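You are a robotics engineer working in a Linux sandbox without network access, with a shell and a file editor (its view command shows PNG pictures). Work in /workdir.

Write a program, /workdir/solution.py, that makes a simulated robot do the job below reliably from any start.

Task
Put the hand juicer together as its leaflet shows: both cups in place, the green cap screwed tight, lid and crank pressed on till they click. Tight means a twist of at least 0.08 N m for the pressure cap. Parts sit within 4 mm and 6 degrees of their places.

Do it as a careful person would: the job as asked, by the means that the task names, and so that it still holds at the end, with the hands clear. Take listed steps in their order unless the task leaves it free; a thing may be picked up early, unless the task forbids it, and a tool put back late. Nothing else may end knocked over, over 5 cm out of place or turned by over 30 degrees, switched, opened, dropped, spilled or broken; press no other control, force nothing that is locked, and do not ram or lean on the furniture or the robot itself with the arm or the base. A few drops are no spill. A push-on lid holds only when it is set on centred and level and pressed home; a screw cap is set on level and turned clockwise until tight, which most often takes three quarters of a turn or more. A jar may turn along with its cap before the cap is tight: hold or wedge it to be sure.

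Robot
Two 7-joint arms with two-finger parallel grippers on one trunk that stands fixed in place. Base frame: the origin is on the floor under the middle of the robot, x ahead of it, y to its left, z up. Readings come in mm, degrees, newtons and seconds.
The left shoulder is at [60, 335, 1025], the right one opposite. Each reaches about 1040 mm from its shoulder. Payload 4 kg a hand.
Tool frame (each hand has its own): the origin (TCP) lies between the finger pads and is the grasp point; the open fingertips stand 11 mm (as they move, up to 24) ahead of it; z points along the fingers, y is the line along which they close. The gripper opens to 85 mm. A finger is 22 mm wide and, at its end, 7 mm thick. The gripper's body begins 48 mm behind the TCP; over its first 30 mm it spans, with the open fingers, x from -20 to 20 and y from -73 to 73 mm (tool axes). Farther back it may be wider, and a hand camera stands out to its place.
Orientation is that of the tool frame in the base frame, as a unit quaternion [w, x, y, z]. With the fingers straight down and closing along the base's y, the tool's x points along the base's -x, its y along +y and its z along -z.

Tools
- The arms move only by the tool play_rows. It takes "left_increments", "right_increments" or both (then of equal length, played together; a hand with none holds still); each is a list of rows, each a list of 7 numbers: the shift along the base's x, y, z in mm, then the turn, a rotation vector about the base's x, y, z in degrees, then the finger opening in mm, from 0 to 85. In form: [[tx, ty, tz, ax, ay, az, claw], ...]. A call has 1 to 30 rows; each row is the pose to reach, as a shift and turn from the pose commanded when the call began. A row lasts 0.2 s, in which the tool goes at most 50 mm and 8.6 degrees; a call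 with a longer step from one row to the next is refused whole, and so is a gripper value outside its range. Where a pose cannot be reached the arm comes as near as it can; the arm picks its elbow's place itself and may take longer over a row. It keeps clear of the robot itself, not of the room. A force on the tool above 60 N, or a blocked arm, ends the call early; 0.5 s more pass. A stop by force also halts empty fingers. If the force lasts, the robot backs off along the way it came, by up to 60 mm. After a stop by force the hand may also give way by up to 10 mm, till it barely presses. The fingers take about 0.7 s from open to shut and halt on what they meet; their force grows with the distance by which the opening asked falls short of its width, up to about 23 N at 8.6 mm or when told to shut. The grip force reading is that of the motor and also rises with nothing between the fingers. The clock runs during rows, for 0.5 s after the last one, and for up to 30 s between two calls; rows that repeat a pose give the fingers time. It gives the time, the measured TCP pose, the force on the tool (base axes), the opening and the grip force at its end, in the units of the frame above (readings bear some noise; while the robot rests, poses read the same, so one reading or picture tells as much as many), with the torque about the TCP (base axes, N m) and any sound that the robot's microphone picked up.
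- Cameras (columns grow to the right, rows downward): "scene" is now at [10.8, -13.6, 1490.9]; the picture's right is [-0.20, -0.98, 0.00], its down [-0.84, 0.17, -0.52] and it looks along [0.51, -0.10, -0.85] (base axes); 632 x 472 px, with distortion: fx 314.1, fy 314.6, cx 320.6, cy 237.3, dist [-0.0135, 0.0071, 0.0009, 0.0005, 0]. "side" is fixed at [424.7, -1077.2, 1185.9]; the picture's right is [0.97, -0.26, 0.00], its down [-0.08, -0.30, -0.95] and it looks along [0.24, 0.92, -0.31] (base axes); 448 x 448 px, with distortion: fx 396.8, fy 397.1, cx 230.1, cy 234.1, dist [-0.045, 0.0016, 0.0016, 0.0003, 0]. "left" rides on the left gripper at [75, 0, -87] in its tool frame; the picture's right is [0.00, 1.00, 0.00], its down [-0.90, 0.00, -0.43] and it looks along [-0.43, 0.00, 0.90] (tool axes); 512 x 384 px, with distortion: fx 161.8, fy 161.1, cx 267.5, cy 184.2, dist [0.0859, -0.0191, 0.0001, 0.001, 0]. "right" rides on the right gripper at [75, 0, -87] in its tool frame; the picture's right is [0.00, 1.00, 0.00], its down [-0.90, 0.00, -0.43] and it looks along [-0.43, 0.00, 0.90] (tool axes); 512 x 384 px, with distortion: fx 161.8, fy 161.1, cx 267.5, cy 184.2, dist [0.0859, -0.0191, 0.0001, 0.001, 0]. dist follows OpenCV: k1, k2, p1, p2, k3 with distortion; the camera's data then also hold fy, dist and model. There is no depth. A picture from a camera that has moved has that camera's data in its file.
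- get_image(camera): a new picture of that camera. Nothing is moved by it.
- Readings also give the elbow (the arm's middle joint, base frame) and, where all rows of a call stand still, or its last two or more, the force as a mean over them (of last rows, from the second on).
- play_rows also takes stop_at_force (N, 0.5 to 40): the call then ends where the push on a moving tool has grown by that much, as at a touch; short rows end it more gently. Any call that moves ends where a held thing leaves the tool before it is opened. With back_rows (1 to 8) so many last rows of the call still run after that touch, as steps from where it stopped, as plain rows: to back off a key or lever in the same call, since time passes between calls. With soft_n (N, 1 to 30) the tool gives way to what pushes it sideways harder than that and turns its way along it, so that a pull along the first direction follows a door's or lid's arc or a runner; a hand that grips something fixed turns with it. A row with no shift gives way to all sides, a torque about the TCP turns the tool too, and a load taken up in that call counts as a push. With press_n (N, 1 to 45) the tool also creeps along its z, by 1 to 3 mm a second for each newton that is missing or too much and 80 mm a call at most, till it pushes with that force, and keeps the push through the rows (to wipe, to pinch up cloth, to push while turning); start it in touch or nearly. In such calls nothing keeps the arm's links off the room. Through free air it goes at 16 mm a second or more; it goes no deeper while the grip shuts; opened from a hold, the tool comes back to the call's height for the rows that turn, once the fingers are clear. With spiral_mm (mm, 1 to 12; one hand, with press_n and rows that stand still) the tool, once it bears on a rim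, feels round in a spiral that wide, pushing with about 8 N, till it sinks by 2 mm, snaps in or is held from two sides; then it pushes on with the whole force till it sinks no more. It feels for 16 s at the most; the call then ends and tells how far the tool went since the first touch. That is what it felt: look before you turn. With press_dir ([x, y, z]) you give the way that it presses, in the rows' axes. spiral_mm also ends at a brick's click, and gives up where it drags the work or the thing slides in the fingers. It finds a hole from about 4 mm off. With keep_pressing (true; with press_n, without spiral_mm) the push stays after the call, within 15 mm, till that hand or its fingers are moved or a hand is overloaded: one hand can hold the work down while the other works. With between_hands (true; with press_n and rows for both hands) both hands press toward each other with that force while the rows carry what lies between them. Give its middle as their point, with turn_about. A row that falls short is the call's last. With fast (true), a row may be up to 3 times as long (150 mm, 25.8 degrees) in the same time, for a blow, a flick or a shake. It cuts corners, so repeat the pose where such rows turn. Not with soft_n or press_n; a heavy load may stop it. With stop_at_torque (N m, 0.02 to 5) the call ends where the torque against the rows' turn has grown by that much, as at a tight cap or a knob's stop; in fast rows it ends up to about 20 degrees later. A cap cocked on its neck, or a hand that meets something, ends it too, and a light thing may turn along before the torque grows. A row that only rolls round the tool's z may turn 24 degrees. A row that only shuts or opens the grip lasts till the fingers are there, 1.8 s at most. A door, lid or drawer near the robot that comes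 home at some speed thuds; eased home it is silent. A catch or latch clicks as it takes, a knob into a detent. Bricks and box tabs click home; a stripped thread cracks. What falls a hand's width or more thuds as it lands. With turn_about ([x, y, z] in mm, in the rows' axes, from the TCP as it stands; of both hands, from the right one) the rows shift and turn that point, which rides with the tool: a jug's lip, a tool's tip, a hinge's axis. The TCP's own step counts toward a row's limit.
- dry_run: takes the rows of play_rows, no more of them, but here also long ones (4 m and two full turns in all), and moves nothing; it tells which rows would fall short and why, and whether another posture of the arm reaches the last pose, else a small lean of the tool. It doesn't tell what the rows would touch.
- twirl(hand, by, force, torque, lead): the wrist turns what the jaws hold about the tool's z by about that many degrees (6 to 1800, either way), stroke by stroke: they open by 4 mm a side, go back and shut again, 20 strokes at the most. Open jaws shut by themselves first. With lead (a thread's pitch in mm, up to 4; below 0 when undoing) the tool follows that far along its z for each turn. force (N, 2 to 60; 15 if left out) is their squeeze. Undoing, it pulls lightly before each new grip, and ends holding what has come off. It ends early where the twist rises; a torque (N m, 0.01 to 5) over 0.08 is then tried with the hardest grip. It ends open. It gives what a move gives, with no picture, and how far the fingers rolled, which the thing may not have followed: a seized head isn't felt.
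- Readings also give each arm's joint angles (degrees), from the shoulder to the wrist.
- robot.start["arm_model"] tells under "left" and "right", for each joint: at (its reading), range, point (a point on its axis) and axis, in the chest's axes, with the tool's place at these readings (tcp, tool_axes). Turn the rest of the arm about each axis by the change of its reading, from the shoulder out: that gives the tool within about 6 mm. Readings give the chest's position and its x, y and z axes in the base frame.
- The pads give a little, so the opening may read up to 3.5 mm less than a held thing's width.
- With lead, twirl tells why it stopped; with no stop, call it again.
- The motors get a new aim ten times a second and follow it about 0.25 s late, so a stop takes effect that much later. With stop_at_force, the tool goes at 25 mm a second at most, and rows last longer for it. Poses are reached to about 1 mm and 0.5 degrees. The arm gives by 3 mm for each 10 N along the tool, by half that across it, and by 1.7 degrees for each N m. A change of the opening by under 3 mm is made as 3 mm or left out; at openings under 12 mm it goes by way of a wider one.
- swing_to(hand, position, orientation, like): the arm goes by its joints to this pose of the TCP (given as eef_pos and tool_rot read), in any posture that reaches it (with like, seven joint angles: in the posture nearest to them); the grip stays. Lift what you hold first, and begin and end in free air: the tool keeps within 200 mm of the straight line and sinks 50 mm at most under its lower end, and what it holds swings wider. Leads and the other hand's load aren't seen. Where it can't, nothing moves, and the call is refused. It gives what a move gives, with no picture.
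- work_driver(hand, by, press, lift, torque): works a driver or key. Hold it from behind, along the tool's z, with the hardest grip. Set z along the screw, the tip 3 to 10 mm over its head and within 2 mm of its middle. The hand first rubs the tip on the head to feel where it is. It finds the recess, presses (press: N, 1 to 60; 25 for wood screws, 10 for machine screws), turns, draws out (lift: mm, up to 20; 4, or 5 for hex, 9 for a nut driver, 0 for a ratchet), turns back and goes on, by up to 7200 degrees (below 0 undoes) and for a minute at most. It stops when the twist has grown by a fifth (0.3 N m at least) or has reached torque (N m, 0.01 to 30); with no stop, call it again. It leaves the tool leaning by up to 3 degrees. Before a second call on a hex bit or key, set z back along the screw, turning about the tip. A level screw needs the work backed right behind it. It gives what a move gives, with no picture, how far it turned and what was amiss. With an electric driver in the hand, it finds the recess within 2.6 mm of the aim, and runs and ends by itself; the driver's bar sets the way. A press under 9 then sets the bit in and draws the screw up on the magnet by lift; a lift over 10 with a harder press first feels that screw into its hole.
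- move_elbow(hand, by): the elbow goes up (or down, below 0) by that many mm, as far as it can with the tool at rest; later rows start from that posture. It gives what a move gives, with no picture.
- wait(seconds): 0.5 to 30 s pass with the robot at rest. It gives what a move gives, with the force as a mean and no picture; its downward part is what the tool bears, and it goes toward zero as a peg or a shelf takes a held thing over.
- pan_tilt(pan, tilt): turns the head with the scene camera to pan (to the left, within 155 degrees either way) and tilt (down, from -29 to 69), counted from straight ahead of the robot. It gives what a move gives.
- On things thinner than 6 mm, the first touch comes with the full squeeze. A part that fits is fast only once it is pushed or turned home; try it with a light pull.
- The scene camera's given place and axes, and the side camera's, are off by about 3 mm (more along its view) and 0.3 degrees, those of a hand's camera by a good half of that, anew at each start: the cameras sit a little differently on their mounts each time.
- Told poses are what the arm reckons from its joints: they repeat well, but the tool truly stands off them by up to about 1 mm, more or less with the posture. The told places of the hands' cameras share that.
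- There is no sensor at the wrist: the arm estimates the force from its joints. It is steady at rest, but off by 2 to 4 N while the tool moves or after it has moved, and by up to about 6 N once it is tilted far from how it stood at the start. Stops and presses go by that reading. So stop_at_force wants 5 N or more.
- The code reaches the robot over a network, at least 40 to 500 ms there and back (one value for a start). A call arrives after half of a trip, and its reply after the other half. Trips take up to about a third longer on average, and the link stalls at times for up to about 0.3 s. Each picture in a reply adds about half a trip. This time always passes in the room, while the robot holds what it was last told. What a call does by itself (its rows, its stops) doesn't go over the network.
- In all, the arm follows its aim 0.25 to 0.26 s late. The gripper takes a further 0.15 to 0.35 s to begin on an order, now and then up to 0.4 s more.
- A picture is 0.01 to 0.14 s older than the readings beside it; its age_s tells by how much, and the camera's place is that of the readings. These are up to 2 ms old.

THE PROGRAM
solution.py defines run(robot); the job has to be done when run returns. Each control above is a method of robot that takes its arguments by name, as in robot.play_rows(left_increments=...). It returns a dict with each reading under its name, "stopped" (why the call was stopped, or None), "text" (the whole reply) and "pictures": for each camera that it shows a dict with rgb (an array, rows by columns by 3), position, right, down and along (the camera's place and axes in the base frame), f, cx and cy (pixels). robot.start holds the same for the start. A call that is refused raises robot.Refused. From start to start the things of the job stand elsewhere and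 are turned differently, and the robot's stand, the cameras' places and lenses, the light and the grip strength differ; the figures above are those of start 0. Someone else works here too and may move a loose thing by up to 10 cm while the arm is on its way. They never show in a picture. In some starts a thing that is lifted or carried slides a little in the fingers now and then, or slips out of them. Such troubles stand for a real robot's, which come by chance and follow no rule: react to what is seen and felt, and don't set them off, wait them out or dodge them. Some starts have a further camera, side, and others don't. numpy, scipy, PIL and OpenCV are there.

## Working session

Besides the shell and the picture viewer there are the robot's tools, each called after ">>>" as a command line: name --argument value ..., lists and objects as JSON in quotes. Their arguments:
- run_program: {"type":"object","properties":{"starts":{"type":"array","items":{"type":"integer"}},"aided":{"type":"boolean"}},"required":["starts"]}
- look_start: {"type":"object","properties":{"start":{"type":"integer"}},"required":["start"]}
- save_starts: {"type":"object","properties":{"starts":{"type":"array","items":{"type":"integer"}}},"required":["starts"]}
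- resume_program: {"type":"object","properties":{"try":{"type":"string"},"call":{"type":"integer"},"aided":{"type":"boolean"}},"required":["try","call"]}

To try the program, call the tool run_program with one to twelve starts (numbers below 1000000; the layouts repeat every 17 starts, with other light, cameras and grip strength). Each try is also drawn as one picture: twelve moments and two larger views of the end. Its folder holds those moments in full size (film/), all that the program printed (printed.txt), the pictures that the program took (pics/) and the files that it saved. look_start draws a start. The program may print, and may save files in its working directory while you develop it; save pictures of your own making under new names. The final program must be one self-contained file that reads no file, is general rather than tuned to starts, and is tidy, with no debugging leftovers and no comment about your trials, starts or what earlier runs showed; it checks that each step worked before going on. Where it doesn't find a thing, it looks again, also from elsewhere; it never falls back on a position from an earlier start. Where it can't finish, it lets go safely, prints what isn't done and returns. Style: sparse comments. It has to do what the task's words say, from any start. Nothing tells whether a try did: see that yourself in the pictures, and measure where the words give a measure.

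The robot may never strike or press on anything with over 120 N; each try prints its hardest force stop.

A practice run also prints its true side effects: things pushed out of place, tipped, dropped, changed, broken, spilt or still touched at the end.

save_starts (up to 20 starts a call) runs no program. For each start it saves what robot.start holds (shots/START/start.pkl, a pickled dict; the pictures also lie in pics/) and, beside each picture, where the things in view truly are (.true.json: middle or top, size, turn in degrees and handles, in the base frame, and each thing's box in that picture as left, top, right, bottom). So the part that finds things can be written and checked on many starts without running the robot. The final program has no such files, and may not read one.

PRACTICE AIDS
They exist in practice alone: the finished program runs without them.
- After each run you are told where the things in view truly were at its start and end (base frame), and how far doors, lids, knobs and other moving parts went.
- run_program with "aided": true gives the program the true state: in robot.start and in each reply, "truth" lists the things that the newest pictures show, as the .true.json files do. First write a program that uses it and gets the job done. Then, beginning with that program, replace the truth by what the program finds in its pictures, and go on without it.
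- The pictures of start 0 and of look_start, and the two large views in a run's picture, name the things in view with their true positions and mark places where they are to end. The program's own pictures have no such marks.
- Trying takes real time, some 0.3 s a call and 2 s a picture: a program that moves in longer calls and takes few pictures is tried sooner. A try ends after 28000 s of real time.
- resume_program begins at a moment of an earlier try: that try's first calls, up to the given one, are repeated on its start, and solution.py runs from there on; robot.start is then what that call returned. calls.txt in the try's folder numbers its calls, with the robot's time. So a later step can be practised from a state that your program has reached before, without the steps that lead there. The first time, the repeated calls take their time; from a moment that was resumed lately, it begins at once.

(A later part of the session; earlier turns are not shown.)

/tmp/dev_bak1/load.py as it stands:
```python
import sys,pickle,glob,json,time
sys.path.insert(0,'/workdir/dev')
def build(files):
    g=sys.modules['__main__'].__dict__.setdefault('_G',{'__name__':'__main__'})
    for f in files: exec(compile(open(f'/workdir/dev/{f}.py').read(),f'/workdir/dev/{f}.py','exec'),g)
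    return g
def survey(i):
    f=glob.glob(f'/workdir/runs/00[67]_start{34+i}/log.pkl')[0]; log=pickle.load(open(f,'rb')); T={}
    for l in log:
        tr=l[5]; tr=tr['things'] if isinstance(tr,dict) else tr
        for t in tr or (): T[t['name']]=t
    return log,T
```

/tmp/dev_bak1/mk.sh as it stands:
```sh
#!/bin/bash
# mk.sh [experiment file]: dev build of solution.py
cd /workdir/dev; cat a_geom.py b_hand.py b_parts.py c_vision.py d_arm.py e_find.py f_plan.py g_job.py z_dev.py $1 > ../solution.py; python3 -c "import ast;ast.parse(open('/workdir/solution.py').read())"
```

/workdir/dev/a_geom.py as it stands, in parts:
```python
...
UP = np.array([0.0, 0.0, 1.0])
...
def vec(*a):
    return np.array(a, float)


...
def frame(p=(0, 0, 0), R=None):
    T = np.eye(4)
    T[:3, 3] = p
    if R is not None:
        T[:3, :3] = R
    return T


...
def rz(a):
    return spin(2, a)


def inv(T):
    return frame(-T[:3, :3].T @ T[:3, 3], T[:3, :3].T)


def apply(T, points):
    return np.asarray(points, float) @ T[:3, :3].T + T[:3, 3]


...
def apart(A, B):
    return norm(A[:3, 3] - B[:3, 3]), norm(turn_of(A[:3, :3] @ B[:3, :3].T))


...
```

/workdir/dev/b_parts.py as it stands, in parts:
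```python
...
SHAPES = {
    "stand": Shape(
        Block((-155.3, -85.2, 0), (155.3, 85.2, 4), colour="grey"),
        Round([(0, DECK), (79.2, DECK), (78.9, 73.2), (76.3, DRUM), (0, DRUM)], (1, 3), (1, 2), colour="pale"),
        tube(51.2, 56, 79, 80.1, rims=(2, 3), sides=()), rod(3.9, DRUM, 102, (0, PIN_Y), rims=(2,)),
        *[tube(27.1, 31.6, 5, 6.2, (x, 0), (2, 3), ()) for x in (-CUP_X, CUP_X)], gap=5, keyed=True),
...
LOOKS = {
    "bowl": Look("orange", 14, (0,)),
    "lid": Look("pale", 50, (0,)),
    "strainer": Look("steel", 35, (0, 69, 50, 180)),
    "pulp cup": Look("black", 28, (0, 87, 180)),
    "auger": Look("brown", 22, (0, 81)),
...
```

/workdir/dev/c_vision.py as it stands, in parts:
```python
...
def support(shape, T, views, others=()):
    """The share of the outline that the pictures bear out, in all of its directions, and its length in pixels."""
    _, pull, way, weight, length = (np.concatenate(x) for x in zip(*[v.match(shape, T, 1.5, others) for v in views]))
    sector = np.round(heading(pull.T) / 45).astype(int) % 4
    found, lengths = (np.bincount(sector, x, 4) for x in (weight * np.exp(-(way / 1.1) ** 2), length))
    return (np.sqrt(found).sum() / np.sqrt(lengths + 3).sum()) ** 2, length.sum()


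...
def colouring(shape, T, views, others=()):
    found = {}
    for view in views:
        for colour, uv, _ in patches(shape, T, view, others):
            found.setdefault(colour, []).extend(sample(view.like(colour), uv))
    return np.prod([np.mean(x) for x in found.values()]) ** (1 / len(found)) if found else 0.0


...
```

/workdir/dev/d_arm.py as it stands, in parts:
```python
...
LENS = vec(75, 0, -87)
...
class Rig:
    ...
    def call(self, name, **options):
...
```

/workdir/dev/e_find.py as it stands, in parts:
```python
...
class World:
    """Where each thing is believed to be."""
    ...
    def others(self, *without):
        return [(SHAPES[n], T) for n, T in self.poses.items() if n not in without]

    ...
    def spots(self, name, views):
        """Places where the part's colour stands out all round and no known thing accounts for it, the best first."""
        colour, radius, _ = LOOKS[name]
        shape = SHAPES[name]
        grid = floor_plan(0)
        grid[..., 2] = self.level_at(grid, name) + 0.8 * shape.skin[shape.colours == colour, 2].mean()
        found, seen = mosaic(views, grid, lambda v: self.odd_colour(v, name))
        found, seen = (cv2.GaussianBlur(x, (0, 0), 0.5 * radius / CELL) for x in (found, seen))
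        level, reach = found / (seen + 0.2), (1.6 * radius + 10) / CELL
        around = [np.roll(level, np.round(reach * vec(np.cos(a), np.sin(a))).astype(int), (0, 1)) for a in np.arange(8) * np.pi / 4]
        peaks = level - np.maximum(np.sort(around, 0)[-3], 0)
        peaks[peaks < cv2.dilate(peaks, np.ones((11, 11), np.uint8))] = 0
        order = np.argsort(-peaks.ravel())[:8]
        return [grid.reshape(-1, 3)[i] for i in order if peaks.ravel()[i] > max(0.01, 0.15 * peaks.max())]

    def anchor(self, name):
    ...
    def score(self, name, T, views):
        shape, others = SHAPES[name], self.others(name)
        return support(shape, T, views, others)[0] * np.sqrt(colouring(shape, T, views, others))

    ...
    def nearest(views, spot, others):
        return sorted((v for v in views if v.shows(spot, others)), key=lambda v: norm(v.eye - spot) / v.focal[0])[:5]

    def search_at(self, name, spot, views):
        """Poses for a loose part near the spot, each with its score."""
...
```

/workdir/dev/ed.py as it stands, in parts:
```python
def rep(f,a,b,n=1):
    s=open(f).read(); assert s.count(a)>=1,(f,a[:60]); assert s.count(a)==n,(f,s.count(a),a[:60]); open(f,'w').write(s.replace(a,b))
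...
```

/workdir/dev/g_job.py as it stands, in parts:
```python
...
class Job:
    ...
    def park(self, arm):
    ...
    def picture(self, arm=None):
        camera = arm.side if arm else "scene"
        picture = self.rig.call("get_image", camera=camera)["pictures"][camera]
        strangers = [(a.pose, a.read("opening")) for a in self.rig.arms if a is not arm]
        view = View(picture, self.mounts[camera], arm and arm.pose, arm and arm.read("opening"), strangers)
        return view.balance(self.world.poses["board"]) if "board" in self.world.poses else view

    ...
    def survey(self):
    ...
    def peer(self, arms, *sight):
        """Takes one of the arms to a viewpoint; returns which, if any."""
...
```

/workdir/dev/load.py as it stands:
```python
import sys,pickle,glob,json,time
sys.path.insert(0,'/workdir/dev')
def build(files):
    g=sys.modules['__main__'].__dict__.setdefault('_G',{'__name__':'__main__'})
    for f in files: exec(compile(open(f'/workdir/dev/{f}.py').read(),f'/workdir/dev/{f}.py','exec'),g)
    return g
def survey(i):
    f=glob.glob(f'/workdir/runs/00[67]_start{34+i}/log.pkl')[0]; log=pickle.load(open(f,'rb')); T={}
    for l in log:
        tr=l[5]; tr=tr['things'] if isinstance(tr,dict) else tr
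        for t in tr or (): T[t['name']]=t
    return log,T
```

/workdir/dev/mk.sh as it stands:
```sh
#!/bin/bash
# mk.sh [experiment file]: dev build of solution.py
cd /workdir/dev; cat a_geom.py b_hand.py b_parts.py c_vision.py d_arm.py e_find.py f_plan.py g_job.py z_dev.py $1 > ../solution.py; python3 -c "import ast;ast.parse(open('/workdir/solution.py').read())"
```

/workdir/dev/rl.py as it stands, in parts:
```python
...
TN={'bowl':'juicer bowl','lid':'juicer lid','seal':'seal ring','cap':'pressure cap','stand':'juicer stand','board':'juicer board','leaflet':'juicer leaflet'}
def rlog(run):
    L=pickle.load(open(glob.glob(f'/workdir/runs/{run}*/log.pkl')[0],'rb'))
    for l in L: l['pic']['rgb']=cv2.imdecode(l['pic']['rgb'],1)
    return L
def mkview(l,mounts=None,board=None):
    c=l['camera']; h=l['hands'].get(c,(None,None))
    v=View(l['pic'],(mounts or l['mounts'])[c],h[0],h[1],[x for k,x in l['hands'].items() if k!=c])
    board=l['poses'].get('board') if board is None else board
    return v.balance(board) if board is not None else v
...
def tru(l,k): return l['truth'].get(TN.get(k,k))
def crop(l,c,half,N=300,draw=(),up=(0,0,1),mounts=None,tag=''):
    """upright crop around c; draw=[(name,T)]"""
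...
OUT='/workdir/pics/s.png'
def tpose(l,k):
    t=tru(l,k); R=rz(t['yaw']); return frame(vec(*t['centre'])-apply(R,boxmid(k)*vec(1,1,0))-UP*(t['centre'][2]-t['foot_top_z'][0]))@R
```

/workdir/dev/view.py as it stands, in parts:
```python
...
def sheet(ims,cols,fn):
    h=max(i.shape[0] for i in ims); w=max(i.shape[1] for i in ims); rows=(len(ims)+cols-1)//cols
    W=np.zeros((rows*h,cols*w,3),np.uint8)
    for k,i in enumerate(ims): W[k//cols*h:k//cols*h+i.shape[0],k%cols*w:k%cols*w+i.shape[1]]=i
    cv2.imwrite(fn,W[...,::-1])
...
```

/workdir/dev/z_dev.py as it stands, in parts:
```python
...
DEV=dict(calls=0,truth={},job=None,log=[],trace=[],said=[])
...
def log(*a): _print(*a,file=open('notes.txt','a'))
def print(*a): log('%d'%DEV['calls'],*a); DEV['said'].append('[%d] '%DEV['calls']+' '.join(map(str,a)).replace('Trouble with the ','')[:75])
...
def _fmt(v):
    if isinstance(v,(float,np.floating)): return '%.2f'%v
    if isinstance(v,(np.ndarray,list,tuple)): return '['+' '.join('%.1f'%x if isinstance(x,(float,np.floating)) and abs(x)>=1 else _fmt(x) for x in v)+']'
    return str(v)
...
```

```bash
cd /workdir/dev; cat c_vision.py b_parts.py b_hand.py
```

```text
# ---------------------------------------------------------------- pictures

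def above(x, limit, width):
    return 0.5 + 0.5 * np.tanh((x - limit) / (2 * width))


# Functions of log red/green, log green/blue and log brightness, each relative to the board.
COLOURS = {
    "green": lambda a, b, v: above(-a, 0.2, 0.04) * above(b - a, 0.25, 0.05),
    "orange": lambda a, b, v: above(a + b + 0.45 * v, 0.2, 0.06),
    "brown": lambda a, b, v: above(a - b, 0.03, 0.04) * above(a, 0.07, 0.04) * above(-v, 0.35, 0.1),
    "black": lambda a, b, v: above(-a - b - 0.15 * v, 0.0, 0.05) * above(-v, 0.45, 0.12),
    "steel": lambda a, b, v: above(-a - b, 0.0, 0.07) * above(-v, 0.0, 0.15),
    "grey": lambda a, b, v: above(-a - b, 0.15, 0.05),
    "pale": lambda a, b, v: above(-a - b, 0.15, 0.05) * above(v, -0.2, 0.1),
    "clear": lambda a, b, v: np.clip(0.5 - a - b, 0, 1) * above(v, -0.9, 0.1),
}


class View:
    """One picture with its camera. mount is the camera's offset from its told place; hand is the tool that bears it."""

    def __init__(self, picture, mount, hand=None, opening=85.0, strangers=()):
        axes = np.array([picture[k] for k in ("right", "down", "along")], float).T
        self.told = frame(picture["position"], Rotation.from_matrix(axes).as_matrix())
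        self.mount, self.hand = mount, hand
        self.focal = vec(picture["f"], picture.get("fy", picture["f"]))
        self.centre = vec(picture["cx"], picture["cy"]) - 0.5
        self.dist = picture.get("dist", np.zeros(5))
        self.rgb = cv2.GaussianBlur(np.asarray(picture["rgb"], np.float32), (0, 0), 0.6)
        self.gx, self.gy = (cv2.Scharr(self.rgb, -1, *d, scale=1 / 32) for d in ((1, 0), (0, 1)))
        self.grain = 1.5 + float(np.median(norm(self.gx)))
        self.free = np.zeros(self.rgb.shape[:2], np.float32)
        self.free[2:-2, 2:-2] = 1
        if hand is not None:
            self.mask(hand, hand_pieces(opening)[:-3])
        for T, width in strangers:
            self.mask(T, hand_pieces(width))
        xx, xy, yy = ((a * b).sum(2) for a, b in ((self.gx, self.gx), (self.gx, self.gy), (self.gy, self.gy)))
        ways = np.dstack([xx - yy, 2 * xy]) * (self.free / (xx + yy + (3 * self.grain) ** 2))[..., None]
        self.ways = cv2.GaussianBlur(ways, (0, 0), 1.2)
        self.tones, self.likes = np.log(self.rgb + 8), {}

    def balance(self, board):
        """Takes the board's wood as the measure of colour and brightness."""
        grid = np.mgrid[-400:400:40j, -160:160:16j, 12:12:1j].reshape(3, -1).T
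        uv = self.project(apply(board, grid))
        tones = sample(self.tones, uv[sample(self.free, uv) > 0.99])
        wood = tones[(tones[:, 0] - tones[:, 2] > 0.25) & (tones[:, 0] - tones[:, 1] < 0.33)]
        if len(wood) < 20:
            wood = tones if len(tones) else self.tones.reshape(-1, 3)
        self.tones -= np.median(wood, 0)
        return self

    def like(self, colour):
        if colour not in self.likes:
            r, g, b = cv2.split(self.tones)
            self.likes[colour] = COLOURS[colour](r - g, g - b, g) * self.free
        return self.likes[colour]

    def paint(self, mask, points):
        uv = self.project(points)
        uv = uv[uv[:, 0] > -1e4]
        if len(uv):
            cv2.fillConvexPoly(mask, cv2.convexHull(np.round(uv).astype(np.int32)), 1)

    @property
    def pose(self):
        return self.told @ self.mount

    @property
    def eye(self):
        return self.pose[:3, 3]

    def mask(self, T, pieces):
        """Leaves out the pixels that these pieces of a hand at T cover."""
        hidden = np.zeros(self.free.shape, np.uint8)
        for piece in pieces:
            self.paint(hidden, apply(T, filled(piece)))
        self.free[cv2.dilate(hidden, np.ones((3, 3), np.uint8)) > 0] = 0

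    def shifted(self, by):
        view = copy.copy(self)
        view.told = frame(by) @ self.told
        return view

    def shows(self, point, others=()):
        return sample(self.free, self.project(point[None]))[0] > 0.5 and not covered(point[None], self.eye, others)[0]

    def unmasked(self):
        view = copy.copy(self)
        view.free = np.ones_like(self.free)
        return view

    def project(self, points):
        P = self.pose
        c = (points - P[:3, 3]) @ P[:3, :3]
        x, y = c[..., 0] / np.maximum(c[..., 2], 1), c[..., 1] / np.maximum(c[..., 2], 1)
        k1, k2, p1, p2, k3 = self.dist
        r2 = x * x + y * y
        q = np.minimum(r2, 3.6)
        k = 1 + q * (k1 + q * (k2 + q * k3))
        uv = np.stack([x * k + 2 * p1 * x * y + p2 * (r2 + 2 * x * x),
                       y * k + 2 * p2 * x * y + p1 * (r2 + 2 * y * y)], -1) * self.focal + self.centre
        uv[r2 > 9] = -2e4
        return uv

    def slopes(self, points):
        """Pixels, and how they move per mm along each axis."""
        uv = self.project(points + np.vstack([np.zeros(3), np.eye(3)])[:, None])
        return uv[0], (uv[1:] - uv[0]).transpose(1, 2, 0)

    def outline(self, shape, T, others=()):
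        """The shape's edge points that show: places, pixels, pixel normals, pixel slopes, pixel lengths."""
        p, tangent, out = shape.edges(apply(inv(T), self.eye))
        p, tangent, out = apply(T, p), tangent @ T[:3, :3].T, out @ T[:3, :3].T
        uv, J = self.slopes(p)
        seen = sample(self.free, uv) > 0.99
        seen[seen] = ~covered(p[seen] + 0.5 * out[seen], self.eye, others)
        along = np.einsum("nij,nj->ni", J[seen], tangent[seen])
        return p[seen], uv[seen], unit(along[:, ::-1] * vec(1, -1)), J[seen], norm(along) * shape.gap

    def match(self, shape, T, reach, others=()):
        """For each edge point: its place, pixels per mm across the edge, the way to the picture's edge, a weight."""
        p, uv, n, J, length = self.outline(shape, T, others)
        if len(p) < 4:
            return np.zeros((0, 3)), np.zeros((0, 3)), np.zeros(0), np.zeros(0), np.zeros(0)
        offsets = np.arange(-np.ceil(reach) - 0.5, np.ceil(reach) + 0.6, 0.5)
        at = uv[:, None] + offsets[:, None] * n[:, None]
        gx, gy = sample(self.gx, at), sample(self.gy, at)
        nx, ny = n[:, 0, None, None], n[:, 1, None, None]
        across = norm(gx * nx + gy * ny)
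        clean = np.maximum(across ** 2 - 3 * norm(gy * nx - gx * ny) ** 2, 0) * (sample(self.free, at) > 0.99)
        strength = (clean / (across ** 2 + (1.5 * self.grain) ** 2))[:, 1:-1]
        before, here, after = across[:, :-2], across[:, 1:-1], across[:, 2:]
        strength *= (here >= before) & (here > after)
        best = np.argmax(strength * here ** 0.25 * np.exp(-(offsets[1:-1] / reach) ** 2), 1)
        i = np.arange(len(p)), best
        fine = 0.25 * (after[i] - before[i]) / np.maximum(2 * here[i] - before[i] - after[i], 1e-6)
        length = np.minimum(length, 3.0)
        return p, np.einsum("ni,nij->nj", n, J), offsets[1:-1][best] + np.clip(fine, -0.3, 0.3), strength[i] * length, length


def sample(image, uv):
    flat = np.asarray(uv, np.float32).reshape(-1, 2)
    padded = np.zeros((len(flat) // 256 + 1, 256, 2), np.float32)
    padded.reshape(-1, 2)[:len(flat)] = flat
    found = cv2.remap(image, padded, None, cv2.INTER_LINEAR).reshape((-1,) + image.shape[2:])
    return found[:len(flat)].reshape(np.shape(uv)[:-1] + image.shape[2:])


def covered(points, eye, others):
    hit = np.zeros(len(points), bool)
    for shape, T in others:
        middle, ray = apply(T, shape.middle) - points, eye - points
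        t = np.clip((middle * ray).sum(1) / (ray * ray).sum(1), 0, 1)
        near = ~hit & (norm(middle - t[:, None] * ray) < shape.radius)
        if near.any():
            hit[near] = shape.hides(apply(inv(T), points[near]), apply(inv(T), eye))
    return hit


def lever(points, pull, pivot):
    return np.c_[pull, np.radians(np.cross(points - pivot, pull))]


def robust_step(A, way, weight, reach, so_far):
    step = np.zeros(len(so_far))
    for _ in range(4):
        w = weight / (1 + ((way - A @ step) / (0.3 * reach)) ** 2) / (1 + reach ** 2)
        step = np.linalg.solve((A.T * w) @ A + np.eye(len(step)), (A.T * w) @ way - so_far)
    return step


def fit(shape, T, views, freedom, others=(), reaches=(4, 3, 2, 1.5, 1.2), axes=np.eye(3), pivot=None, focus=np.inf):
    """Moves the pose T onto the pictures' edges, most of all those within focus of the pivot.

    freedom holds the likely errors along and about axes, in mm and degrees.
    """
    pivot = shape.middle if pivot is None else pivot
    basis = np.kron(np.eye(2), axes) * np.asarray(freedom, float)
    total = np.zeros(6)
    for reach in reaches:
        p, pull, way, weight, _ = (np.concatenate(x) for x in zip(*[v.match(shape, T, reach, others) for v in views]))
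        weight = weight / (1 + (norm(p - apply(T, pivot)) / focus) ** 4)
        step = robust_step(lever(p, pull, apply(T, pivot)) @ basis, way, weight, reach, total)
        T, total = nudged(T, basis @ step, pivot), total + step
    return T


def support(shape, T, views, others=()):
    """The share of the outline that the pictures bear out, in all of its directions, and its length in pixels."""
    _, pull, way, weight, length = (np.concatenate(x) for x in zip(*[v.match(shape, T, 1.5, others) for v in views]))
    sector = np.round(heading(pull.T) / 45).astype(int) % 4
    found, lengths = (np.bincount(sector, x, 4) for x in (weight * np.exp(-(way / 1.1) ** 2), length))
    return (np.sqrt(found).sum() / np.sqrt(lengths + 3).sum()) ** 2, length.sum()


def patches(shape, T, view, others):
    """Pixels and pixel slopes of the shape's coloured faces that show, by colour."""
    p, eye = shape.skin + 0.5 * shape.normals, apply(inv(T), view.eye)
    facing = np.flatnonzero(((shape.normals * unit(eye - p)).sum(1) > 0.3) & (shape.colours != ""))
    facing = facing[::len(facing) // 80 + 1]
    facing = facing[~shape.hides(p[facing], eye)]
    p = apply(T, p[facing])
    uv, J = view.slopes(p)
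    seen = (sample(view.free, uv) > 0.99) & ~covered(p, view.eye, others)
    colours = shape.colours[facing]
    return [(c, uv[seen & (colours == c)], J[seen & (colours == c)]) for c in sorted(set(colours[seen]))]


def colouring(shape, T, views, others=()):
    found = {}
    for view in views:
        for colour, uv, _ in patches(shape, T, view, others):
            found.setdefault(colour, []).extend(sample(view.like(colour), uv))
    return np.prod([np.mean(x) for x in found.values()]) ** (1 / len(found)) if found else 0.0


def scan(shape, T, views, others, radius, step, coloured=True):
    """The best level shift of the pose T, with its score."""
    ticks = np.arange(-radius, radius + 0.1, step)
    shifts = np.array(list(itertools.product(ticks, ticks)), np.float32)
    edge, count, tint, tinted = np.zeros(len(shifts)), 20, np.zeros(len(shifts)), 5

    def moved(uv, J):
        return uv + (shifts @ J[:, :, :2].reshape(-1, 2).T).reshape(len(shifts), -1, 2)

    for view in views:
        _, uv, n, J, _ = view.outline(shape, T, others)
        uv, n, J = (x[::len(n) // 90 + 1] for x in (uv, n, J))
        doubled = np.c_[n[:, 0] ** 2 - n[:, 1] ** 2, 2 * n[:, 0] * n[:, 1]]
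        edge += sample(view.ways, moved(uv, J)).reshape(len(shifts), -1) @ doubled.ravel()
        count += len(uv)
        for colour, uv, J in patches(shape, T, view, others) if coloured else ():
            tint += sample(view.like(colour), moved(uv[::2], J[::2])).sum(1)
            tinted += len(uv[::2])
    score = edge / count * (0.3 + tint / tinted)
    return score.max(), shift(*shifts[score.argmax()]) @ T


def calibrate(views, shape, T, freedom, trust):
    """Corrects the cameras' mounts in place, from their own fingertips and from a shape that they all see."""
    mounts = list({id(v.mount): v.mount for v in views}.values())
    slack = vec(2, 2, 3, 0.2, 0.2, 0.2)
    scale = np.r_[freedom, np.tile(slack, len(mounts))]
    total = np.r_[np.zeros(6), np.concatenate([np.r_[m[:3, 3], turn_of(m[:3, :3])] / slack for m in mounts])]
    bare = {view: view.unmasked() for view in views if view.hand is not None}
    for reach in (3, 2, 1.5, 1.2, 1.2) if trust else (6, 5, 4, 3, 2):
        rows = []
        for view in views:
            column = 6 + 6 * [m is view.mount for m in mounts].index(True)
            targets = [(view, shape, T, trust)] + ([(bare[view], PADS, view.hand, 1.0)] if view in bare else [])
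            for seen_in, target, pose, share in targets:
                p, pull, way, weight, _ = seen_in.match(target, pose, reach)
                A = np.zeros((len(p), len(scale)))
                A[:, :6] = lever(p, pull, apply(T, shape.middle)) * (target is shape)
                A[:, column:column + 6] = -lever(p, pull, view.eye) @ np.kron(np.eye(2), view.pose[:3, :3])
                rows.append((A * scale, way, weight * share))
        step = robust_step(*(np.concatenate(x) for x in zip(*rows)), reach, total)
        total, change = total + step, (step * scale).reshape(-1, 6)
        T = nudged(T, change[0], shape.middle)
        for mount, d in zip(mounts, change[1:]):
            mount[:] = mount @ frame(d[:3], turn(d[3:]))
    return T


# ---------------------------------------------------------------- the juicer

def cup(**look):
    return Shape(Round([(0, 0), (25.3, 0), (28.4, 64), (25.4, 64), (22.5, 3), (0, 3)], (1, 2, 3), (1,), **look))


DECK, DRUM, CUP_X, PIN_Y = 6.0, 80.0, 118.0, 68.1
STUD_X, CHUTE_Y, KNOB_Y = -104.0, 35.1, -68.0
RING = (286.5, -109.5, 12)  # A low wooden ring that is part of the board.

SHAPES = {
    "stand": Shape(
        Block((-155.3, -85.2, 0), (155.3, 85.2, 4), colour="grey"),
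        Round([(0, DECK), (79.2, DECK), (78.9, 73.2), (76.3, DRUM), (0, DRUM)], (1, 3), (1, 2), colour="pale"),
        tube(51.2, 56, 79, 80.1, rims=(2, 3), sides=()), rod(3.9, DRUM, 102, (0, PIN_Y), rims=(2,)),
        *[tube(27.1, 31.6, 5, 6.2, (x, 0), (2, 3), ()) for x in (-CUP_X, CUP_X)], gap=5, keyed=True),
    "pulp cup": cup(colour="black"),
    "juice cup": cup(clear=True, colour="clear"),
    "bowl": Shape(
        Round([(0, 0), (49.4, 0), (58.3, 74.2), (55, 74.2), (47, 8.5), (46, 5), (0, 5)], (1, 2, 3, 4), (1,)),
        Round([(0, 5), (5, 5), (5, 76), (3, 80), (0, 80)], (), (1,)),
        Block((52, -11.6, 7.5), (127, 11.6, 22), colour="orange"),
        Block((-126.5, -11.6, 7.5), (-52, 11.6, 22), colour="black"),
        rod(4.4, 22, 35.2, (STUD_X, 0), rims=(2,)), tube(4.4, 9.3, 6.4, 14.6, (0, PIN_Y)), keyed=True),
    "cap": Shape(Round([(6, 0), (14, 0), (14.2, 16), (13.2, 18), (0, 18), (0, 14), (6, 14)], (0, 1, 3), (1,), colour="green"), gap=2),
    "seal": Shape(tube(6.3, 20, 0, 9, colour="orange"), gap=2),
    "strainer": Shape(
        Round([(21.2, 0), (21.2, 4), (43.5, 62), (41.9, 62), (19.5, 4), (5.5, 4), (5.5, 0)], (0, 4, 5), (1,), colour="steel"),
        tube(41.9, 45.9, 62, 72, colour="black")),
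    "auger": Shape(Round([(0, 0), (15, 0), (25, 62), (19.9, 69), (0, 69)], (1, 3), (), colour="brown"), rod(6.9, 69, 142), gap=2),
    "lid": Shape(
        Round([(7.4, 0), (50.6, 0), (50.6, 8), (59.2, 8), (59.2, 26.3), (7.4, 26.3)], (3, 4, 5), (3,), colour="pale"),
        tube(13.7, 16.3, 26.3, 54, (0, CHUTE_Y), (2, 3)), keyed=True),
    "pusher": Shape(Round([(0, 0), (11.7, 0), (11.7, 28), (16.9, 28), (16.9, 34), (15.1, 43), (0, 43)],
                          (1, 3, 5), (1, 3, 4), colour="orange"), gap=2),
    "crank": Shape(
        rod(12, 0, 21, colour="black"), Block((-7.3, -77.2, 0.6), (7.3, -11, 7.7), colour="black"),
        Round([(0, 7.7), (8.5, 7.7), (11.5, 36), (9.2, 42), (0, 42)], (3,), (1, 2), (0, KNOB_Y), colour="orange"),
        gap=2, keyed=True),
}
SHAPES["board"] = Shape(Block((-410, -165, 0), (410, 165, 12)), gap=12)
SHAPES["ring"] = Shape(tube(17, 20, 0, 5), gap=2)
SHAPES["leaflet"] = Shape(Block((0, -210, 0), (3, 210, 297)), gap=10)
TABLE = Shape(Block((-600, -350, -1), (600, 350, 0)), gap=20)

TABLE_Z, BOARD_Z, LEAFLET_LEAN = 740.0, 752.0, 27.0

# For each loose part: its most telling colour, that patch's radius, and the tilts in which it can rest.
Look = namedtuple("Look", "colour radius tilts")
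LOOKS = {
    "bowl": Look("orange", 14, (0,)),
    "lid": Look("pale", 50, (0,)),
    "strainer": Look("steel", 35, (0, 69, 50, 180)),
    "pulp cup": Look("black", 28, (0, 87, 180)),
    "auger": Look("brown", 22, (0, 81)),
    "seal": Look("orange", 16, (0, 25)),
    "pusher": Look("orange", 15, (0, 80, 180)),
    "crank": Look("orange", 12, (0, 86, -86)),
    "cap": Look("green", 13, (0, 90, 180)),
    "juice cup": Look("clear", 28, (0, 87, 180)),
}


def tip_of(opening):
    """How far the fingertips stand ahead of the TCP."""
    return np.sqrt(57.15 ** 2 - (opening / 2 - 4.9) ** 2) - 32.0


def hand_pieces(opening):
    """The hand as convex pieces in the tool frame: fingers and links, palm, cable socket, camera, wrist."""
    h, t = opening / 2, tip_of(opening)
    a = np.radians(46 * (1 - opening / 85))
    ky, kz = 30.6 + 31.5 * np.cos(a) + 3.8 * np.sin(a), -83.5 + 31.5 * np.sin(a) - 3.8 * np.cos(a)
    links = [(11, [(h, t), (h + 7, t), (h + 13, t - 22), (h + 14, t - 38), (h, t - 38)]),
             (14, [(h + 1, t - 38), (h + 16, t - 36), (h + 31, t - 47), (h + 29, t - 57), (h + 2, t - 50)]),
             (14, [(h + 19, t - 50), (h + 31, t - 47), (ky + 7, kz), (ky + 2, kz - 7), (ky - 7, kz - 2)]),
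             (19.5, [(h + 1, t - 42), (h + 9, t - 38), (h + 14, t - 47), (20, -80), (7, -76)])]
    pieces = [np.array([(x, s * y, z) for x in (-w, w) for y, z in corners], float)
              for w, corners in links for s in (-1, 1)]
    palm = [(x * w, y * b, z) for w, b, z in ((16, 24, -48), (20, 40, -62), (20, 42, -105)) for x in (-1, 1) for y in (-1, 1)]
    socket = itertools.product((-55, -36), (-20, 20), (-121, -81))
    camera = [(x, y, z) for x, z in ((62, -89), (90, -76), (104, -108), (36, -135), (36, -115)) for y in (-17, 17)]
    wrist = [apply(rz(a), (r, 0, z)) for r, z in ((42, -101), (50, -310)) for a in range(0, 360, 45)]
    wrist += itertools.product((90,), (-46, 46), (-150, -190))
    return pieces + [np.array(list(p), float) for p in (palm, socket, camera, wrist)]


def filled(corners):
    return (corners[:, None] + (corners - corners[:, None]) * np.linspace(0, 0.5, 4)[:, None, None, None]).reshape(-1, 3)


@functools.lru_cache(None)
def hand_cloud():
    points = np.vstack([filled(p) for p in hand_pieces(85)])
    return np.unique(np.round(points / 12), axis=0) * 12


@functools.lru_cache(None)
def hand_hulls(opening):
    return [(p.min(0), p.max(0), np.unique(ConvexHull(p).equations.round(5), axis=0)) for p in hand_pieces(opening)]


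def hand_gaps(T, opening, cloud, far=30.0):
    """For each piece of the hand, how near the points come to it; below zero if they are inside."""
    p = apply(inv(T), cloud)
    p = p[(np.abs(p[:, 0] - 22) < 83 + far) & (np.abs(p[:, 1]) < 75 + far) & (p[:, 2] < 25 + far)]
    gaps = []
    for low, high, planes in hand_hulls(round(opening)):
        boxed = np.maximum(low - p, p - high).max(1)
        near = boxed < far
        gaps.append(np.maximum((p[near] @ planes[:, :3].T + planes[:, 3]).max(1), boxed[near]).min(initial=far))
    return np.array(gaps)


PADS = Shape(Block((-10.9, 42.7, -22), (9, 50.7, 11)), Block((-10.9, -50.7, -22), (9, -42.7, 11)), gap=1.5,
             shown=lambda p: (p[:, 2] > -15) & ((np.abs(p[:, 1]) < 50.6) | (p[:, 2] > 3)))
```

```bash
cd /workdir/dev; cat a_geom.py | sed -n 1,120p; cat ed.py anom.py rl.py
```

```text
"""Assembles the hand juicer: finds each part by fitting its shape to the pictures, then plans, grips, seats and checks it."""
import copy
import functools
import itertools
from collections import namedtuple

import cv2
import numpy as np
from scipy.spatial import ConvexHull, cKDTree
from scipy.spatial.transform import Rotation

UP = np.array([0.0, 0.0, 1.0])
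HANDS = ("left", "right")


# ---------------------------------------------------------------- geometry

def vec(*a):
    return np.array(a, float)


def norm(v):
    return np.linalg.norm(v, axis=-1)


def unit(v):
    v = np.asarray(v, float)
    return v / np.maximum(norm(v), 1e-9)[..., None]


def turn(degrees):
    return Rotation.from_rotvec(np.radians(degrees)).as_matrix()


def turn_of(R):
    return np.degrees(Rotation.from_matrix(R).as_rotvec())


def frame(p=(0, 0, 0), R=None):
    T = np.eye(4)
    T[:3, 3] = p
    if R is not None:
        T[:3, :3] = R
    return T


def shift(x=0.0, y=0.0, z=0.0):
    return frame((x, y, z))


def spin(axis, degrees):
    c, s = np.cos(np.radians(degrees)), np.sin(np.radians(degrees))
    i, j = (axis + 1) % 3, (axis + 2) % 3
    T = np.eye(4)
    T[i, i], T[i, j], T[j, i], T[j, j] = c, -s, s, c
    return T


def rx(a):
    return spin(0, a)


def ry(a):
    return spin(1, a)


def rz(a):
    return spin(2, a)


def inv(T):
    return frame(-T[:3, :3].T @ T[:3, 3], T[:3, :3].T)


def apply(T, points):
    return np.asarray(points, float) @ T[:3, :3].T + T[:3, 3]


def nudged(T, step, pivot=(0, 0, 0)):
    """T shifted by step[:3] and turned by step[3:] about its own point pivot, both in the outer axes."""
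    R = turn(step[3:]) @ T[:3, :3]
    return frame(apply(T, pivot) + step[:3] - R @ np.asarray(pivot, float), R)


def angle(a, b):
    return np.degrees(np.arccos(np.clip(dot(unit(a), unit(b)), -1, 1)))


def dot(a, b):
    return np.sum(a * b, -1)


def heading(v):
    return np.degrees(np.arctan2(v[1], v[0]))


def wrap(a):
    return (a + 180.0) % 360.0 - 180.0


def apart(A, B):
    return norm(A[:3, 3] - B[:3, 3]), norm(turn_of(A[:3, :3] @ B[:3, :3].T))


def blend(A, B, t):
    return nudged(A, t * np.r_[B[:3, 3] - A[:3, 3], turn_of(B[:3, :3] @ A[:3, :3].T)])


# ---------------------------------------------------------------- shapes

class Round:
    """A solid of revolution. The profile runs counter-clockwise in (r, z); rims index its visible circles."""

    def __init__(self, profile, rims=(), sides=(), at=(0, 0), clear=False, colour=None):
        self.profile = np.array(profile, float)
        self.ends = np.roll(self.profile, -1, 0)
        self.at = vec(*at, 0)
        self.rims, self.sides, self.clear, self.colour = rims, sides, clear, colour
        along = unit(self.ends - self.profile)
        self.normals = np.c_[along[:, 1], -along[:, 0]]
def rep(f,a,b,n=1):
    s=open(f).read(); assert s.count(a)>=1,(f,a[:60]); assert s.count(a)==n,(f,s.count(a),a[:60]); open(f,'w').write(s.replace(a,b))
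def between(f,a,b,new):
    s=open(f).read(); i=s.index(a); j=s.index(b,i); open(f,'w').write(s[:i]+new+s[j:])
import sys,re,glob
for f in sorted(glob.glob('/workdir/runs/%s*/notes.txt'%sys.argv[1])):
    print('==',f.split('/')[3]); lim=float(sys.argv[2]) if len(sys.argv)>2 else 3
    for l in open(f):
        m=re.search(r'err\[(\S+) (\S+) (\S+)\]',l); e=sum(float(x)**2 for x in m.groups())**.5 if m else 0
        if ('Trouble' in l or 'NOT S' in l or 'wide' in l or 'again' in l or 'stopped' in l and 'held thing' not in l or 'Traceback' in l or 'thud' in l or 'The ' in l
            or e>lim and '(old)' not in l and re.search('located|pregrasp |base |seated',l)) : print(l.rstrip()[:150])
"""helpers to reload a run's log"""
import os; os.environ['OMP_NUM_THREADS']=os.environ['OPENBLAS_NUM_THREADS']='1'
from load import *
G=build(['a_geom','b_hand','b_parts','c_vision','d_arm','e_find','f_plan','g_job']); globals().update({k:v for k,v in G.items() if k!='__name__'})
cv2.setNumThreads(1)
from view import sheet,label,virt,proj
TN={'bowl':'juicer bowl','lid':'juicer lid','seal':'seal ring','cap':'pressure cap','stand':'juicer stand','board':'juicer board','leaflet':'juicer leaflet'}
def rlog(run):
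    L=pickle.load(open(glob.glob(f'/workdir/runs/{run}*/log.pkl')[0],'rb'))
    for l in L: l['pic']['rgb']=cv2.imdecode(l['pic']['rgb'],1)
    return L
def mkview(l,mounts=None,board=None):
    c=l['camera']; h=l['hands'].get(c,(None,None))
    v=View(l['pic'],(mounts or l['mounts'])[c],h[0],h[1],[x for k,x in l['hands'].items() if k!=c])
    board=l['poses'].get('board') if board is None else board
    return v.balance(board) if board is not None else v
def boxmid(k): h=SHAPES[k].hull; return (h.min(0)+h.max(0))/2
def tru(l,k): return l['truth'].get(TN.get(k,k))
def crop(l,c,half,N=300,draw=(),up=(0,0,1),mounts=None,tag=''):
    """upright crop around c; draw=[(name,T)]"""
    P=dict(l['pic']); v=mkview(l,mounts); Q=v.pose
    P.update(position=Q[:3,3],right=Q[:3,0],down=Q[:3,1],along=Q[:3,2],cx=P['cx']-.5,cy=P['cy']-.5)
    a=unit(vec(*c)-Q[:3,3]); up=vec(*up)
    if abs(a@up)>.97: up=vec(1,0,0)
    W=virt(P,c,half,N,up); im=W['rgb'].copy()
    for (n,T),col in zip(draw,itertools.cycle([(0,255,255),(255,0,255),(255,255,0)])):
        p=SHAPES[n].edges(apply(inv(T),v.eye))[0]
        for u in proj(W,apply(T,p)):
            if abs(u).max()<5000: cv2.circle(im,(int(u[0]*16),int(u[1]*16)),12,col,-1,cv2.LINE_AA,4)
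    return label(im,'%d %s %s'%(l['call'],l['camera'][0],tag))
OUT='/workdir/pics/s.png'
def tpose(l,k):
    t=tru(l,k); R=rz(t['yaw']); return frame(vec(*t['centre'])-apply(R,boxmid(k)*vec(1,1,0))-UP*(t['centre'][2]-t['foot_top_z'][0]))@R
```

```bash
cd /workdir; head -60 runs/031_start109/notes.txt | cut -c1-200; grep -c . runs/031_start109/calls.txt; tail -3 runs/031_start109/calls.txt | cut -c1-200
```

```text
   [23] swing_to right
23 33s surveyed bowl: score=0.47 err[-1.3 0.5 0.3] tilt 0:0 yaw 0.5
23 33s surveyed lid: score=0.65 err[-1.4 2.0 0.2] tilt 0:0 yaw 1.7
23 33s surveyed strainer: score=0.65 err[-0.7 2.4 0.1] tilt 0:0
23 33s surveyed pulp cup: score=0.22 err[417.1 -733.3 -20.6] tilt 104:0
23 33s surveyed auger: score=0.34 err[-0.1 2.0 0.1] tilt 0:0
23 33s surveyed seal: score=0.45 err[-1.4 0.2 -1.0] tilt 1:0
23 33s surveyed pusher: score=0.40 err[0.3 1.4 2.1] tilt 1:0
23 33s surveyed crank: score=0.38 err[-2.1 -0.4 -1.0] tilt 116:116
23 33s surveyed cap: score=0.55 err[-2.0 0.9 -0.2] tilt 0:0
23 33s surveyed juice cup: score=0.41 err[-1.9 0.6 -0.1] tilt 0:0
29 69s located pulp cup: score=0.31 by=112.60 err[306.0 -741.9 -4.4] tilt 62:0
   [34] move_elbow right
37 84s located pulp cup: score=0.08 by=0.00 err[306.0 -741.9 -4.4] tilt 62:0
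   [38] move_elbow right
50 97s wide pulp cup: score=0.11 at=[786.2 -731.8 767.5] err[306.0 -741.9 -4.4] tilt 62:0
56 115s located pulp cup: score=0.11 by=0.00 err[333.5 -814.8 -11.9] tilt 82:0
   [58] swing_to right
   [81] swing_to right
81 149s wide pulp cup: score=0.38 at=[419.0 83.8 751.9] err[333.5 -814.8 -11.9] tilt 82:0
87 162s located pulp cup: score=0.56 by=2.60 err[0.4 1.0 -0.4] tilt 0:0
87 162s follow seal: share=0.13 score=0.38 by=3.57 err[-1.4 0.2 -1.0] tilt 1:0
87 162s plan pulp cup: arm=left kind=[0 0 0] cost=0.01 final=True opening=78.50 goal=[562.7 7.1 757.8] err[0.4 1.0 -0.4] tilt 0:0
91 167s pregrasp pulp cup: score=0.15 err[0.4 1.0 -0.4] tilt 0:0
91 167s pregrasp again pulp cup: score=0.23 by=2.96 err[0.4 1.0 -0.4] tilt 0:0
94 174s gripped pulp cup: width=56.40 expected=56.50 err[0.6 0.0 -0.5] tilt 0:0
96 175s in hand pulp cup: support=[0.72 342.0] moved=[-1.1 1.3 1.8 0.51 0.02 -0.00] err[2.0 1.4 -1.6] tilt 1:1
   [97] move_elbow left
105 190s track stand: share=0.38 length=1124.26 err[-1.5 1.2 -1.2] tilt 0:0 yaw 0.3
105 190s in hand pulp cup: support=[0.44 506.8] moved=[0.94 -0.91 -1.4 -0.21 0.68 0.00] err[-0.4 0.7 -0.1] tilt 1:1
105 190s base stand: eyes=2 err[-0.5 1.7 -1.2] tilt 0:0 yaw 0.3
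107 195s lowered pulp cup: left=0.87 force=[-0.90 0.90 3.0] err[-0.1 0.8 -0.4] tilt 0:0
112 203s track stand: share=0.51 length=1157.58 err[-0.5 1.7 -1.2] tilt 0:0 yaw 0.3
112 203s NOT SEATED pulp cup: share=0.49 off=[-4.4 1.2 -0.40] tilt=2.66 yaw=0.00 err[0.4 3.7 -0.7] tilt 3:0
119 209s located pulp cup: score=0.53 by=2.58 err[-0.4 1.3 -0.2] tilt 0:0
119 209s track stand: share=0.53 length=1474.22 err[-0.4 1.7 -1.3] tilt 0:0 yaw 0.3
119 209s seated pulp cup: share=0.57 off=[-0.90 1.4 -0.55] tilt=0.82 yaw=0.00 err[0.3 1.6 -0.2] tilt 0:0
   [120] move_elbow left
   [122] swing_to left
128 225s located juice cup: score=0.35 by=0.82 err[-2.3 -0.1 -0.1] tilt 0:0
128 225s plan juice cup: arm=right kind=[0 0 0] cost=0.56 final=True opening=78.50 goal=[572.4 -228.3 757.8] err[-2.3 -0.1 -0.1] tilt 0:0
132 229s pregrasp juice cup: score=0.46 err[-2.3 -0.1 -0.1] tilt 0:0
135 234s gripped juice cup: width=55.90 expected=56.50 err[-1.3 1.5 -0.4] tilt 0:0
137 236s in hand juice cup: support=[0.54 414.3] moved=[-0.82 0.23 0.23 -0.04 0.37 -0.00] err[-1.7 0.9 -0.5] tilt 0:0
145 250s track stand: share=0.42 length=1106.58 err[-1.3 1.6 -1.2] tilt 0:0 yaw 0.3
145 250s in hand juice cup: support=[0.41 649.9] moved=[-0.21 0.01 -0.16 0.53 -0.01 -0.00] err[-1.8 2.4 -0.2] tilt 0:0
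145 250s base stand: eyes=2 err[-2.2 2.1 -1.2] tilt 0:0 yaw 0.3
147 255s lowered juice cup: left=1.15 force=[-0.30 -0.20 3.1] err[-1.4 2.4 -0.0] tilt 0:0
153 268s track stand: share=0.49 length=1267.56 err[-2.2 2.1 -1.2] tilt 0:0 yaw 0.3
153 268s seated juice cup: share=0.57 off=[1.9 0.93 0.05] tilt=1.90 yaw=-0.00 err[-0.8 0.3 -0.1] tilt 0:0
161 276s located bowl: score=0.44 by=1.21 err[-1.5 1.7 0.1] tilt 0:0 yaw 0.3
161 276s plan bowl: arm=left kind=[0 8 0] cost=1.62 final=True opening=32 goal=[566.5 -110.0 831.9] err[-1.5 1.7 0.1] tilt 0:0 yaw 0.3
166 283s pregrasp bowl: score=0.40 err[-1.5 1.7 0.1] tilt 0:0 yaw 0.3
169 288s gripped bowl: width=9.90 expected=10 err[-0.4 1.6 0.0] tilt 0:0 yaw 0.3
171 290s in hand bowl: support=[0.63 784.6] moved=[0.74 0.27 1.5 1.2 2.6 1.0] err[0.3 -0.5 -0.9] tilt 2:0 yaw -0.5
177 297s track stand: share=0.29 length=1280.16 err[-2.5 2.0 -1.1] tilt 0:0 yaw 0.3
177 297s in hand bowl: support=[0.51 1527.8] moved=[-0.89 0.05 -0.63 -1.0 -2.1 -0.83] err[0.1 1.3 -1.1] tilt 2:2 yaw -0.2
177 297s base stand: eyes=2 err[-0.3 0.7 -1.1] tilt 0:0 yaw 0.3
180 305s lowered bowl: left=0.69 force=[0.30 0.40 0.40] err[0.4 0.9 -0.4] tilt 0:0 yaw 0.0
185 311s track stand: share=0.49 length=1170.03 err[-0.3 0.7 -1.1] tilt 0:0 yaw 0.3
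630
628 1030.2 s play_rows
629 1031.3 s play_rows
630 1035.3 s swing_to
```

```bash
cd /workdir/dev; cat > t.py <<'E'
from rl import *
L=rlog('031_start109')
last=[l for l in L if l['call']>23][0]
W=World(); W.poses={k:last['poses'][k] for k in ('stand','leaflet','board','ring','bowl','lid','strainer')}
W.table=pickle.load(open(glob.glob('/workdir/runs/031_start109/ck_bowl.pkl')[0],'rb'))['table']
V=[mkview(l,last['mounts'],W.poses['board']) for l in L if l['call']<=23]
print(len(V), tru(last,'pulp cup')['centre'], W.poses['board'][:3,3], W.table[:3,3])
for s in W.spots('pulp cup',V):
    f=W.search_at('pulp cup',s,V); print(s.round(), [round(x[0],2) for x in f])
T=tpose(last,'pulp cup'); near=W.nearest(V,T[:3,3]+30*UP,W.others('pulp cup'))
print(W.score('pulp cup',T,near), support(SHAPES['pulp cup'],T,near,W.others()), colouring(SHAPES['pulp cup'],T,near,W.others()))
sheet([crop(l,T[:3,3]+30*UP,90,200) for l in L if l['call']<=23],5,OUT)
E
python3 t.py
```

```text
13 [421.0, 83.0, 784.0] [ 547.96684615 -110.86050475  740.        ] [682. -84. 740.]
[374.  84. 763.] [np.float64(0.08), np.float64(0.08), np.float64(0.06), np.float64(0.11), np.float64(0.1), np.float64(0.06), np.float64(0.11), np.float64(0.1), np.float64(0.09), np.float64(0.1), np.float64(0.12), np.float64(0.09)]
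[406.  92. 775.] [np.float64(0.37)]
[ 726. -336.  763.] [np.float64(0.13), np.float64(0.09), np.float64(0.1), np.float64(0.06), np.float64(0.04), np.float64(0.05), np.float64(0.17), np.float64(0.14), np.float64(0.14), np.float64(0.11), np.float64(0.09), np.float64(0.09)]
[ 858. -196.  763.] []
[ 798. -268.  763.] []
[690. 508. 763.] [np.float64(0.12), np.float64(0.13), np.float64(0.06), np.float64(0.12), np.float64(0.11), np.float64(0.07), np.float64(0.13), np.float64(0.11), np.float64(0.06)]
[602. 508. 763.] [np.float64(0.11), np.float64(0.1), np.float64(0.1)]
[ 778. -372.  763.] [np.float64(0.06), np.float64(0.05), np.float64(0.06)]
0.2829410006393575 (np.float64(0.3745485997028078), np.float64(1262.410257223198)) 0.5706574
```

View /workdir/pics/s.png

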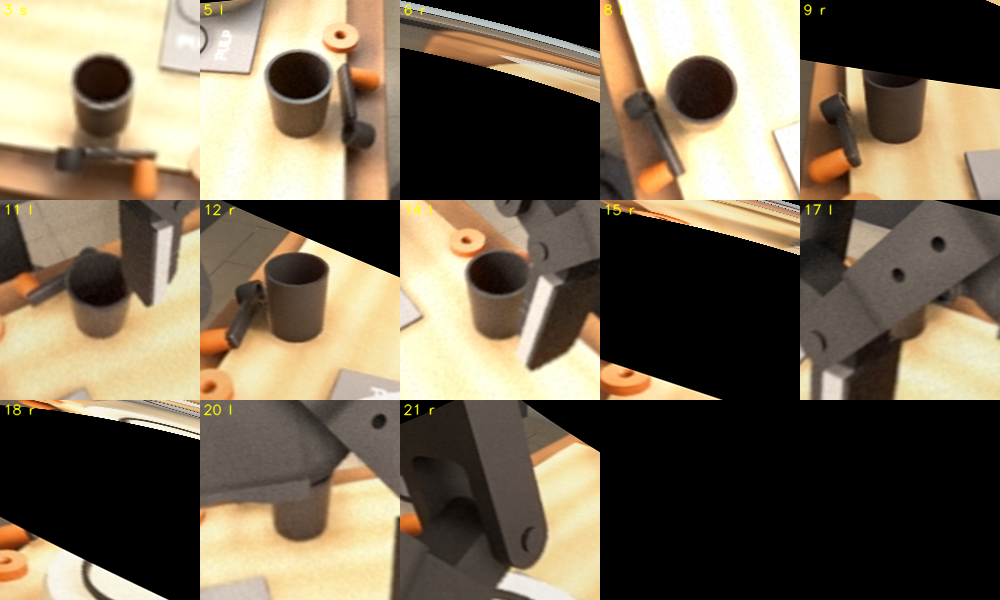

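```bash
cd /workdir/dev; cat tfind.py | head -50; cat > t.py <<'E'
from rl import *
import json
for d in sorted(glob.glob('/workdir/runs/01[01]_start*')):
    try: L=pickle.load(open(d+'/log.pkl','rb'))
    except Exception as e: print(d,e); continue
    T={}
    for l in L:
        tr=l['truth'] if isinstance(l,dict) else l[5]
        T.update(tr if isinstance(tr,dict) else {t['name']:t for t in tr})
    b=T['juicer board']; B=frame(vec(*b['centre']))@rz(b['yaw'])
    out={k:(np.abs(apply(inv(B),T[TN.get(k,k)]['centre']))[:2]-(410,165)).round() for k in LOOKS if TN.get(k,k) in T}
    print(d[-7:], b['centre'][:2], b['yaw'], np.max(list(out.values()),0))
E
python3 t.py
```

```text
from rl import *
def slog(i):
    return rlog(f'01[01]_start{51+i}') if i<17 else rlog({17:'014_start60',18:'012_start43',19:'012_start19'}[i])[:13]
def err(W,T,k):
    t=T.get(TN.get(k,k))
    if t is None or k not in W.poses: return '?!!'
    P=W.poses[k]
    e=apply(P,boxmid(k))-t['centre']; e=e[:2] if k in('stand','board') else e; r='%.1f'%norm(e); bad=norm(e)>3.5
    if t.get('tilt') or tilt_of(P)>.1: r+='/t%.0f:%d'%(tilt_of(P),t['tilt']); bad|=abs(tilt_of(P)-t['tilt'])>5
    if SHAPES[k].keyed and not t['tilt']: y=wrap(heading(P[:3,0])-t['yaw']); r+='/y%.1f'%y; bad|=abs(y)>4
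    return r+('!!' if bad else '')
def setup(i):
    L=slog(i); M={c:np.eye(4) for c in('left','right','scene')}
    V=[mkview(l,M) for l in L]; W=World(); W.find_stand(V[0])
    W.find_surroundings(V)
    return L,M,V,W
def one(i):
    t0=time.time(); L,M,V,W=setup(i); T=L[-1]['truth']
    out=f'{i}: stand {err(W,T,"stand")} board {err(W,T,"board")} {"" if "leaflet" in W.poses else "NOLEAF"}'
    for k in LOOKS:
        S=W.spots(k,V); c=T[TN.get(k,k)]['centre'] if k!='ring' else (0,0,0)
        rank=[j for j,s in enumerate(S) if norm(s[:2]-c[:2])<SHAPES[k].radius*.8+10][:1]
        s,P=W.search(k,V)
        if P is not None: W.poses[k]=P
        e=err(W,T,k) if k!='ring' else str(np.round(apply(inv(W.poses['board']),P[:3,3]))) if P is not None else ''
        if '!!' in e or not rank or rank[0]>2 or s<.4 or k=='ring': out+=f'| {k[:5]} {s*100:.0f} r{rank[0] if rank else "-"} {e} '
    pickle.dump((W.poses,M,W.table),open(f'/workdir/dev/world{i}.pkl','wb'))
    return out+f'{time.time()-t0:.0f}s'
if __name__=='__main__':
    from multiprocessing import Pool
    for r in Pool(2).imap(one,[int(a) for a in sys.argv[1:]] or range(20)): print(r,flush=True)
start51 [630.0, -94.0] -91.0 [-25.  35.]
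start52 [640.0, -58.0] -94.0 [-11.  39.]
start53 [597.0, -74.0] -91.0 [-48.  -5.]
start54 [474.0, -13.0] -90.0 [ 9. 69.]
start55 [489.0, 95.0] -91.0 [-2. 55.]
start56 [624.0, -48.0] -90.0 [-72. -15.]
start57 [495.0, 95.0] -88.0 [-6.  6.]
start58 [549.0, -113.0] -88.0 [-18.  16.]
start59 [552.0, 28.0] -86.0 [-20.  64.]
start60 [568.0, -52.0] -90.0 [-34.  14.]
start61 [544.0, -19.0] -90.0 [11. 21.]
start62 [496.0, -16.0] -87.0 [-41.  76.]
start63 [661.0, -8.0] -90.0 [-12.  17.]
start64 [537.0, 5.0] -89.0 [30. -8.]
start65 [599.0, 18.0] -87.0 [-2. 64.]
start66 [529.0, 11.0] -89.0 [-56. -17.]
start67 [591.0, 114.0] -89.0 [ 22. -17.]
```

```bash
cd /workdir/dev; cat > t.py <<'E'
from ed import *
rep('e_find.py',"""        peaks[peaks < cv2.dilate(peaks, np.ones((11, 11), np.uint8))] = 0
        order = np.argsort(-peaks.ravel())[:8]""","""        peaks[peaks < cv2.dilate(peaks, np.ones((11, 11), np.uint8))] = 0
        if name not in self.upset:
            peaks[(np.abs(apply(inv(self.poses["board"]), grid))[..., :2] > (410 + 130, 165 + 130)).any(-1)] = 0
        order = np.argsort(-peaks.ravel())[:10]""")
E
python3 t.py; cat > x8.py <<'E'

def experiment(robot):
    job=Job(robot); job.survey(); w=job.world
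    c=apply(w.poses['stand'],(0,0,60)); eyes=[]
    for arm in job.rig.arms:
        job.park(arm.other)
        for k in range(5):
            if job.peer([arm],c+vec(0,70*arm.sign,-30),50,210,(20,40),eyes[-3:]):
                P0=arm.pose; job.picture(arm); s=''
                for t in (.5,.5,1.5):
                    job.rig.call('wait',seconds=t); v=job.picture(arm); s+=' %.2f/%.2f'%apart(arm.pose,P0)+_fmt(apply(inv(arm.pose),v.told[:3,3])-LENS)
                eyes.append(v.eye); log(DEV['calls'],arm.side,s)
E
./mk.sh x8.py
```

```text
(no output)
```

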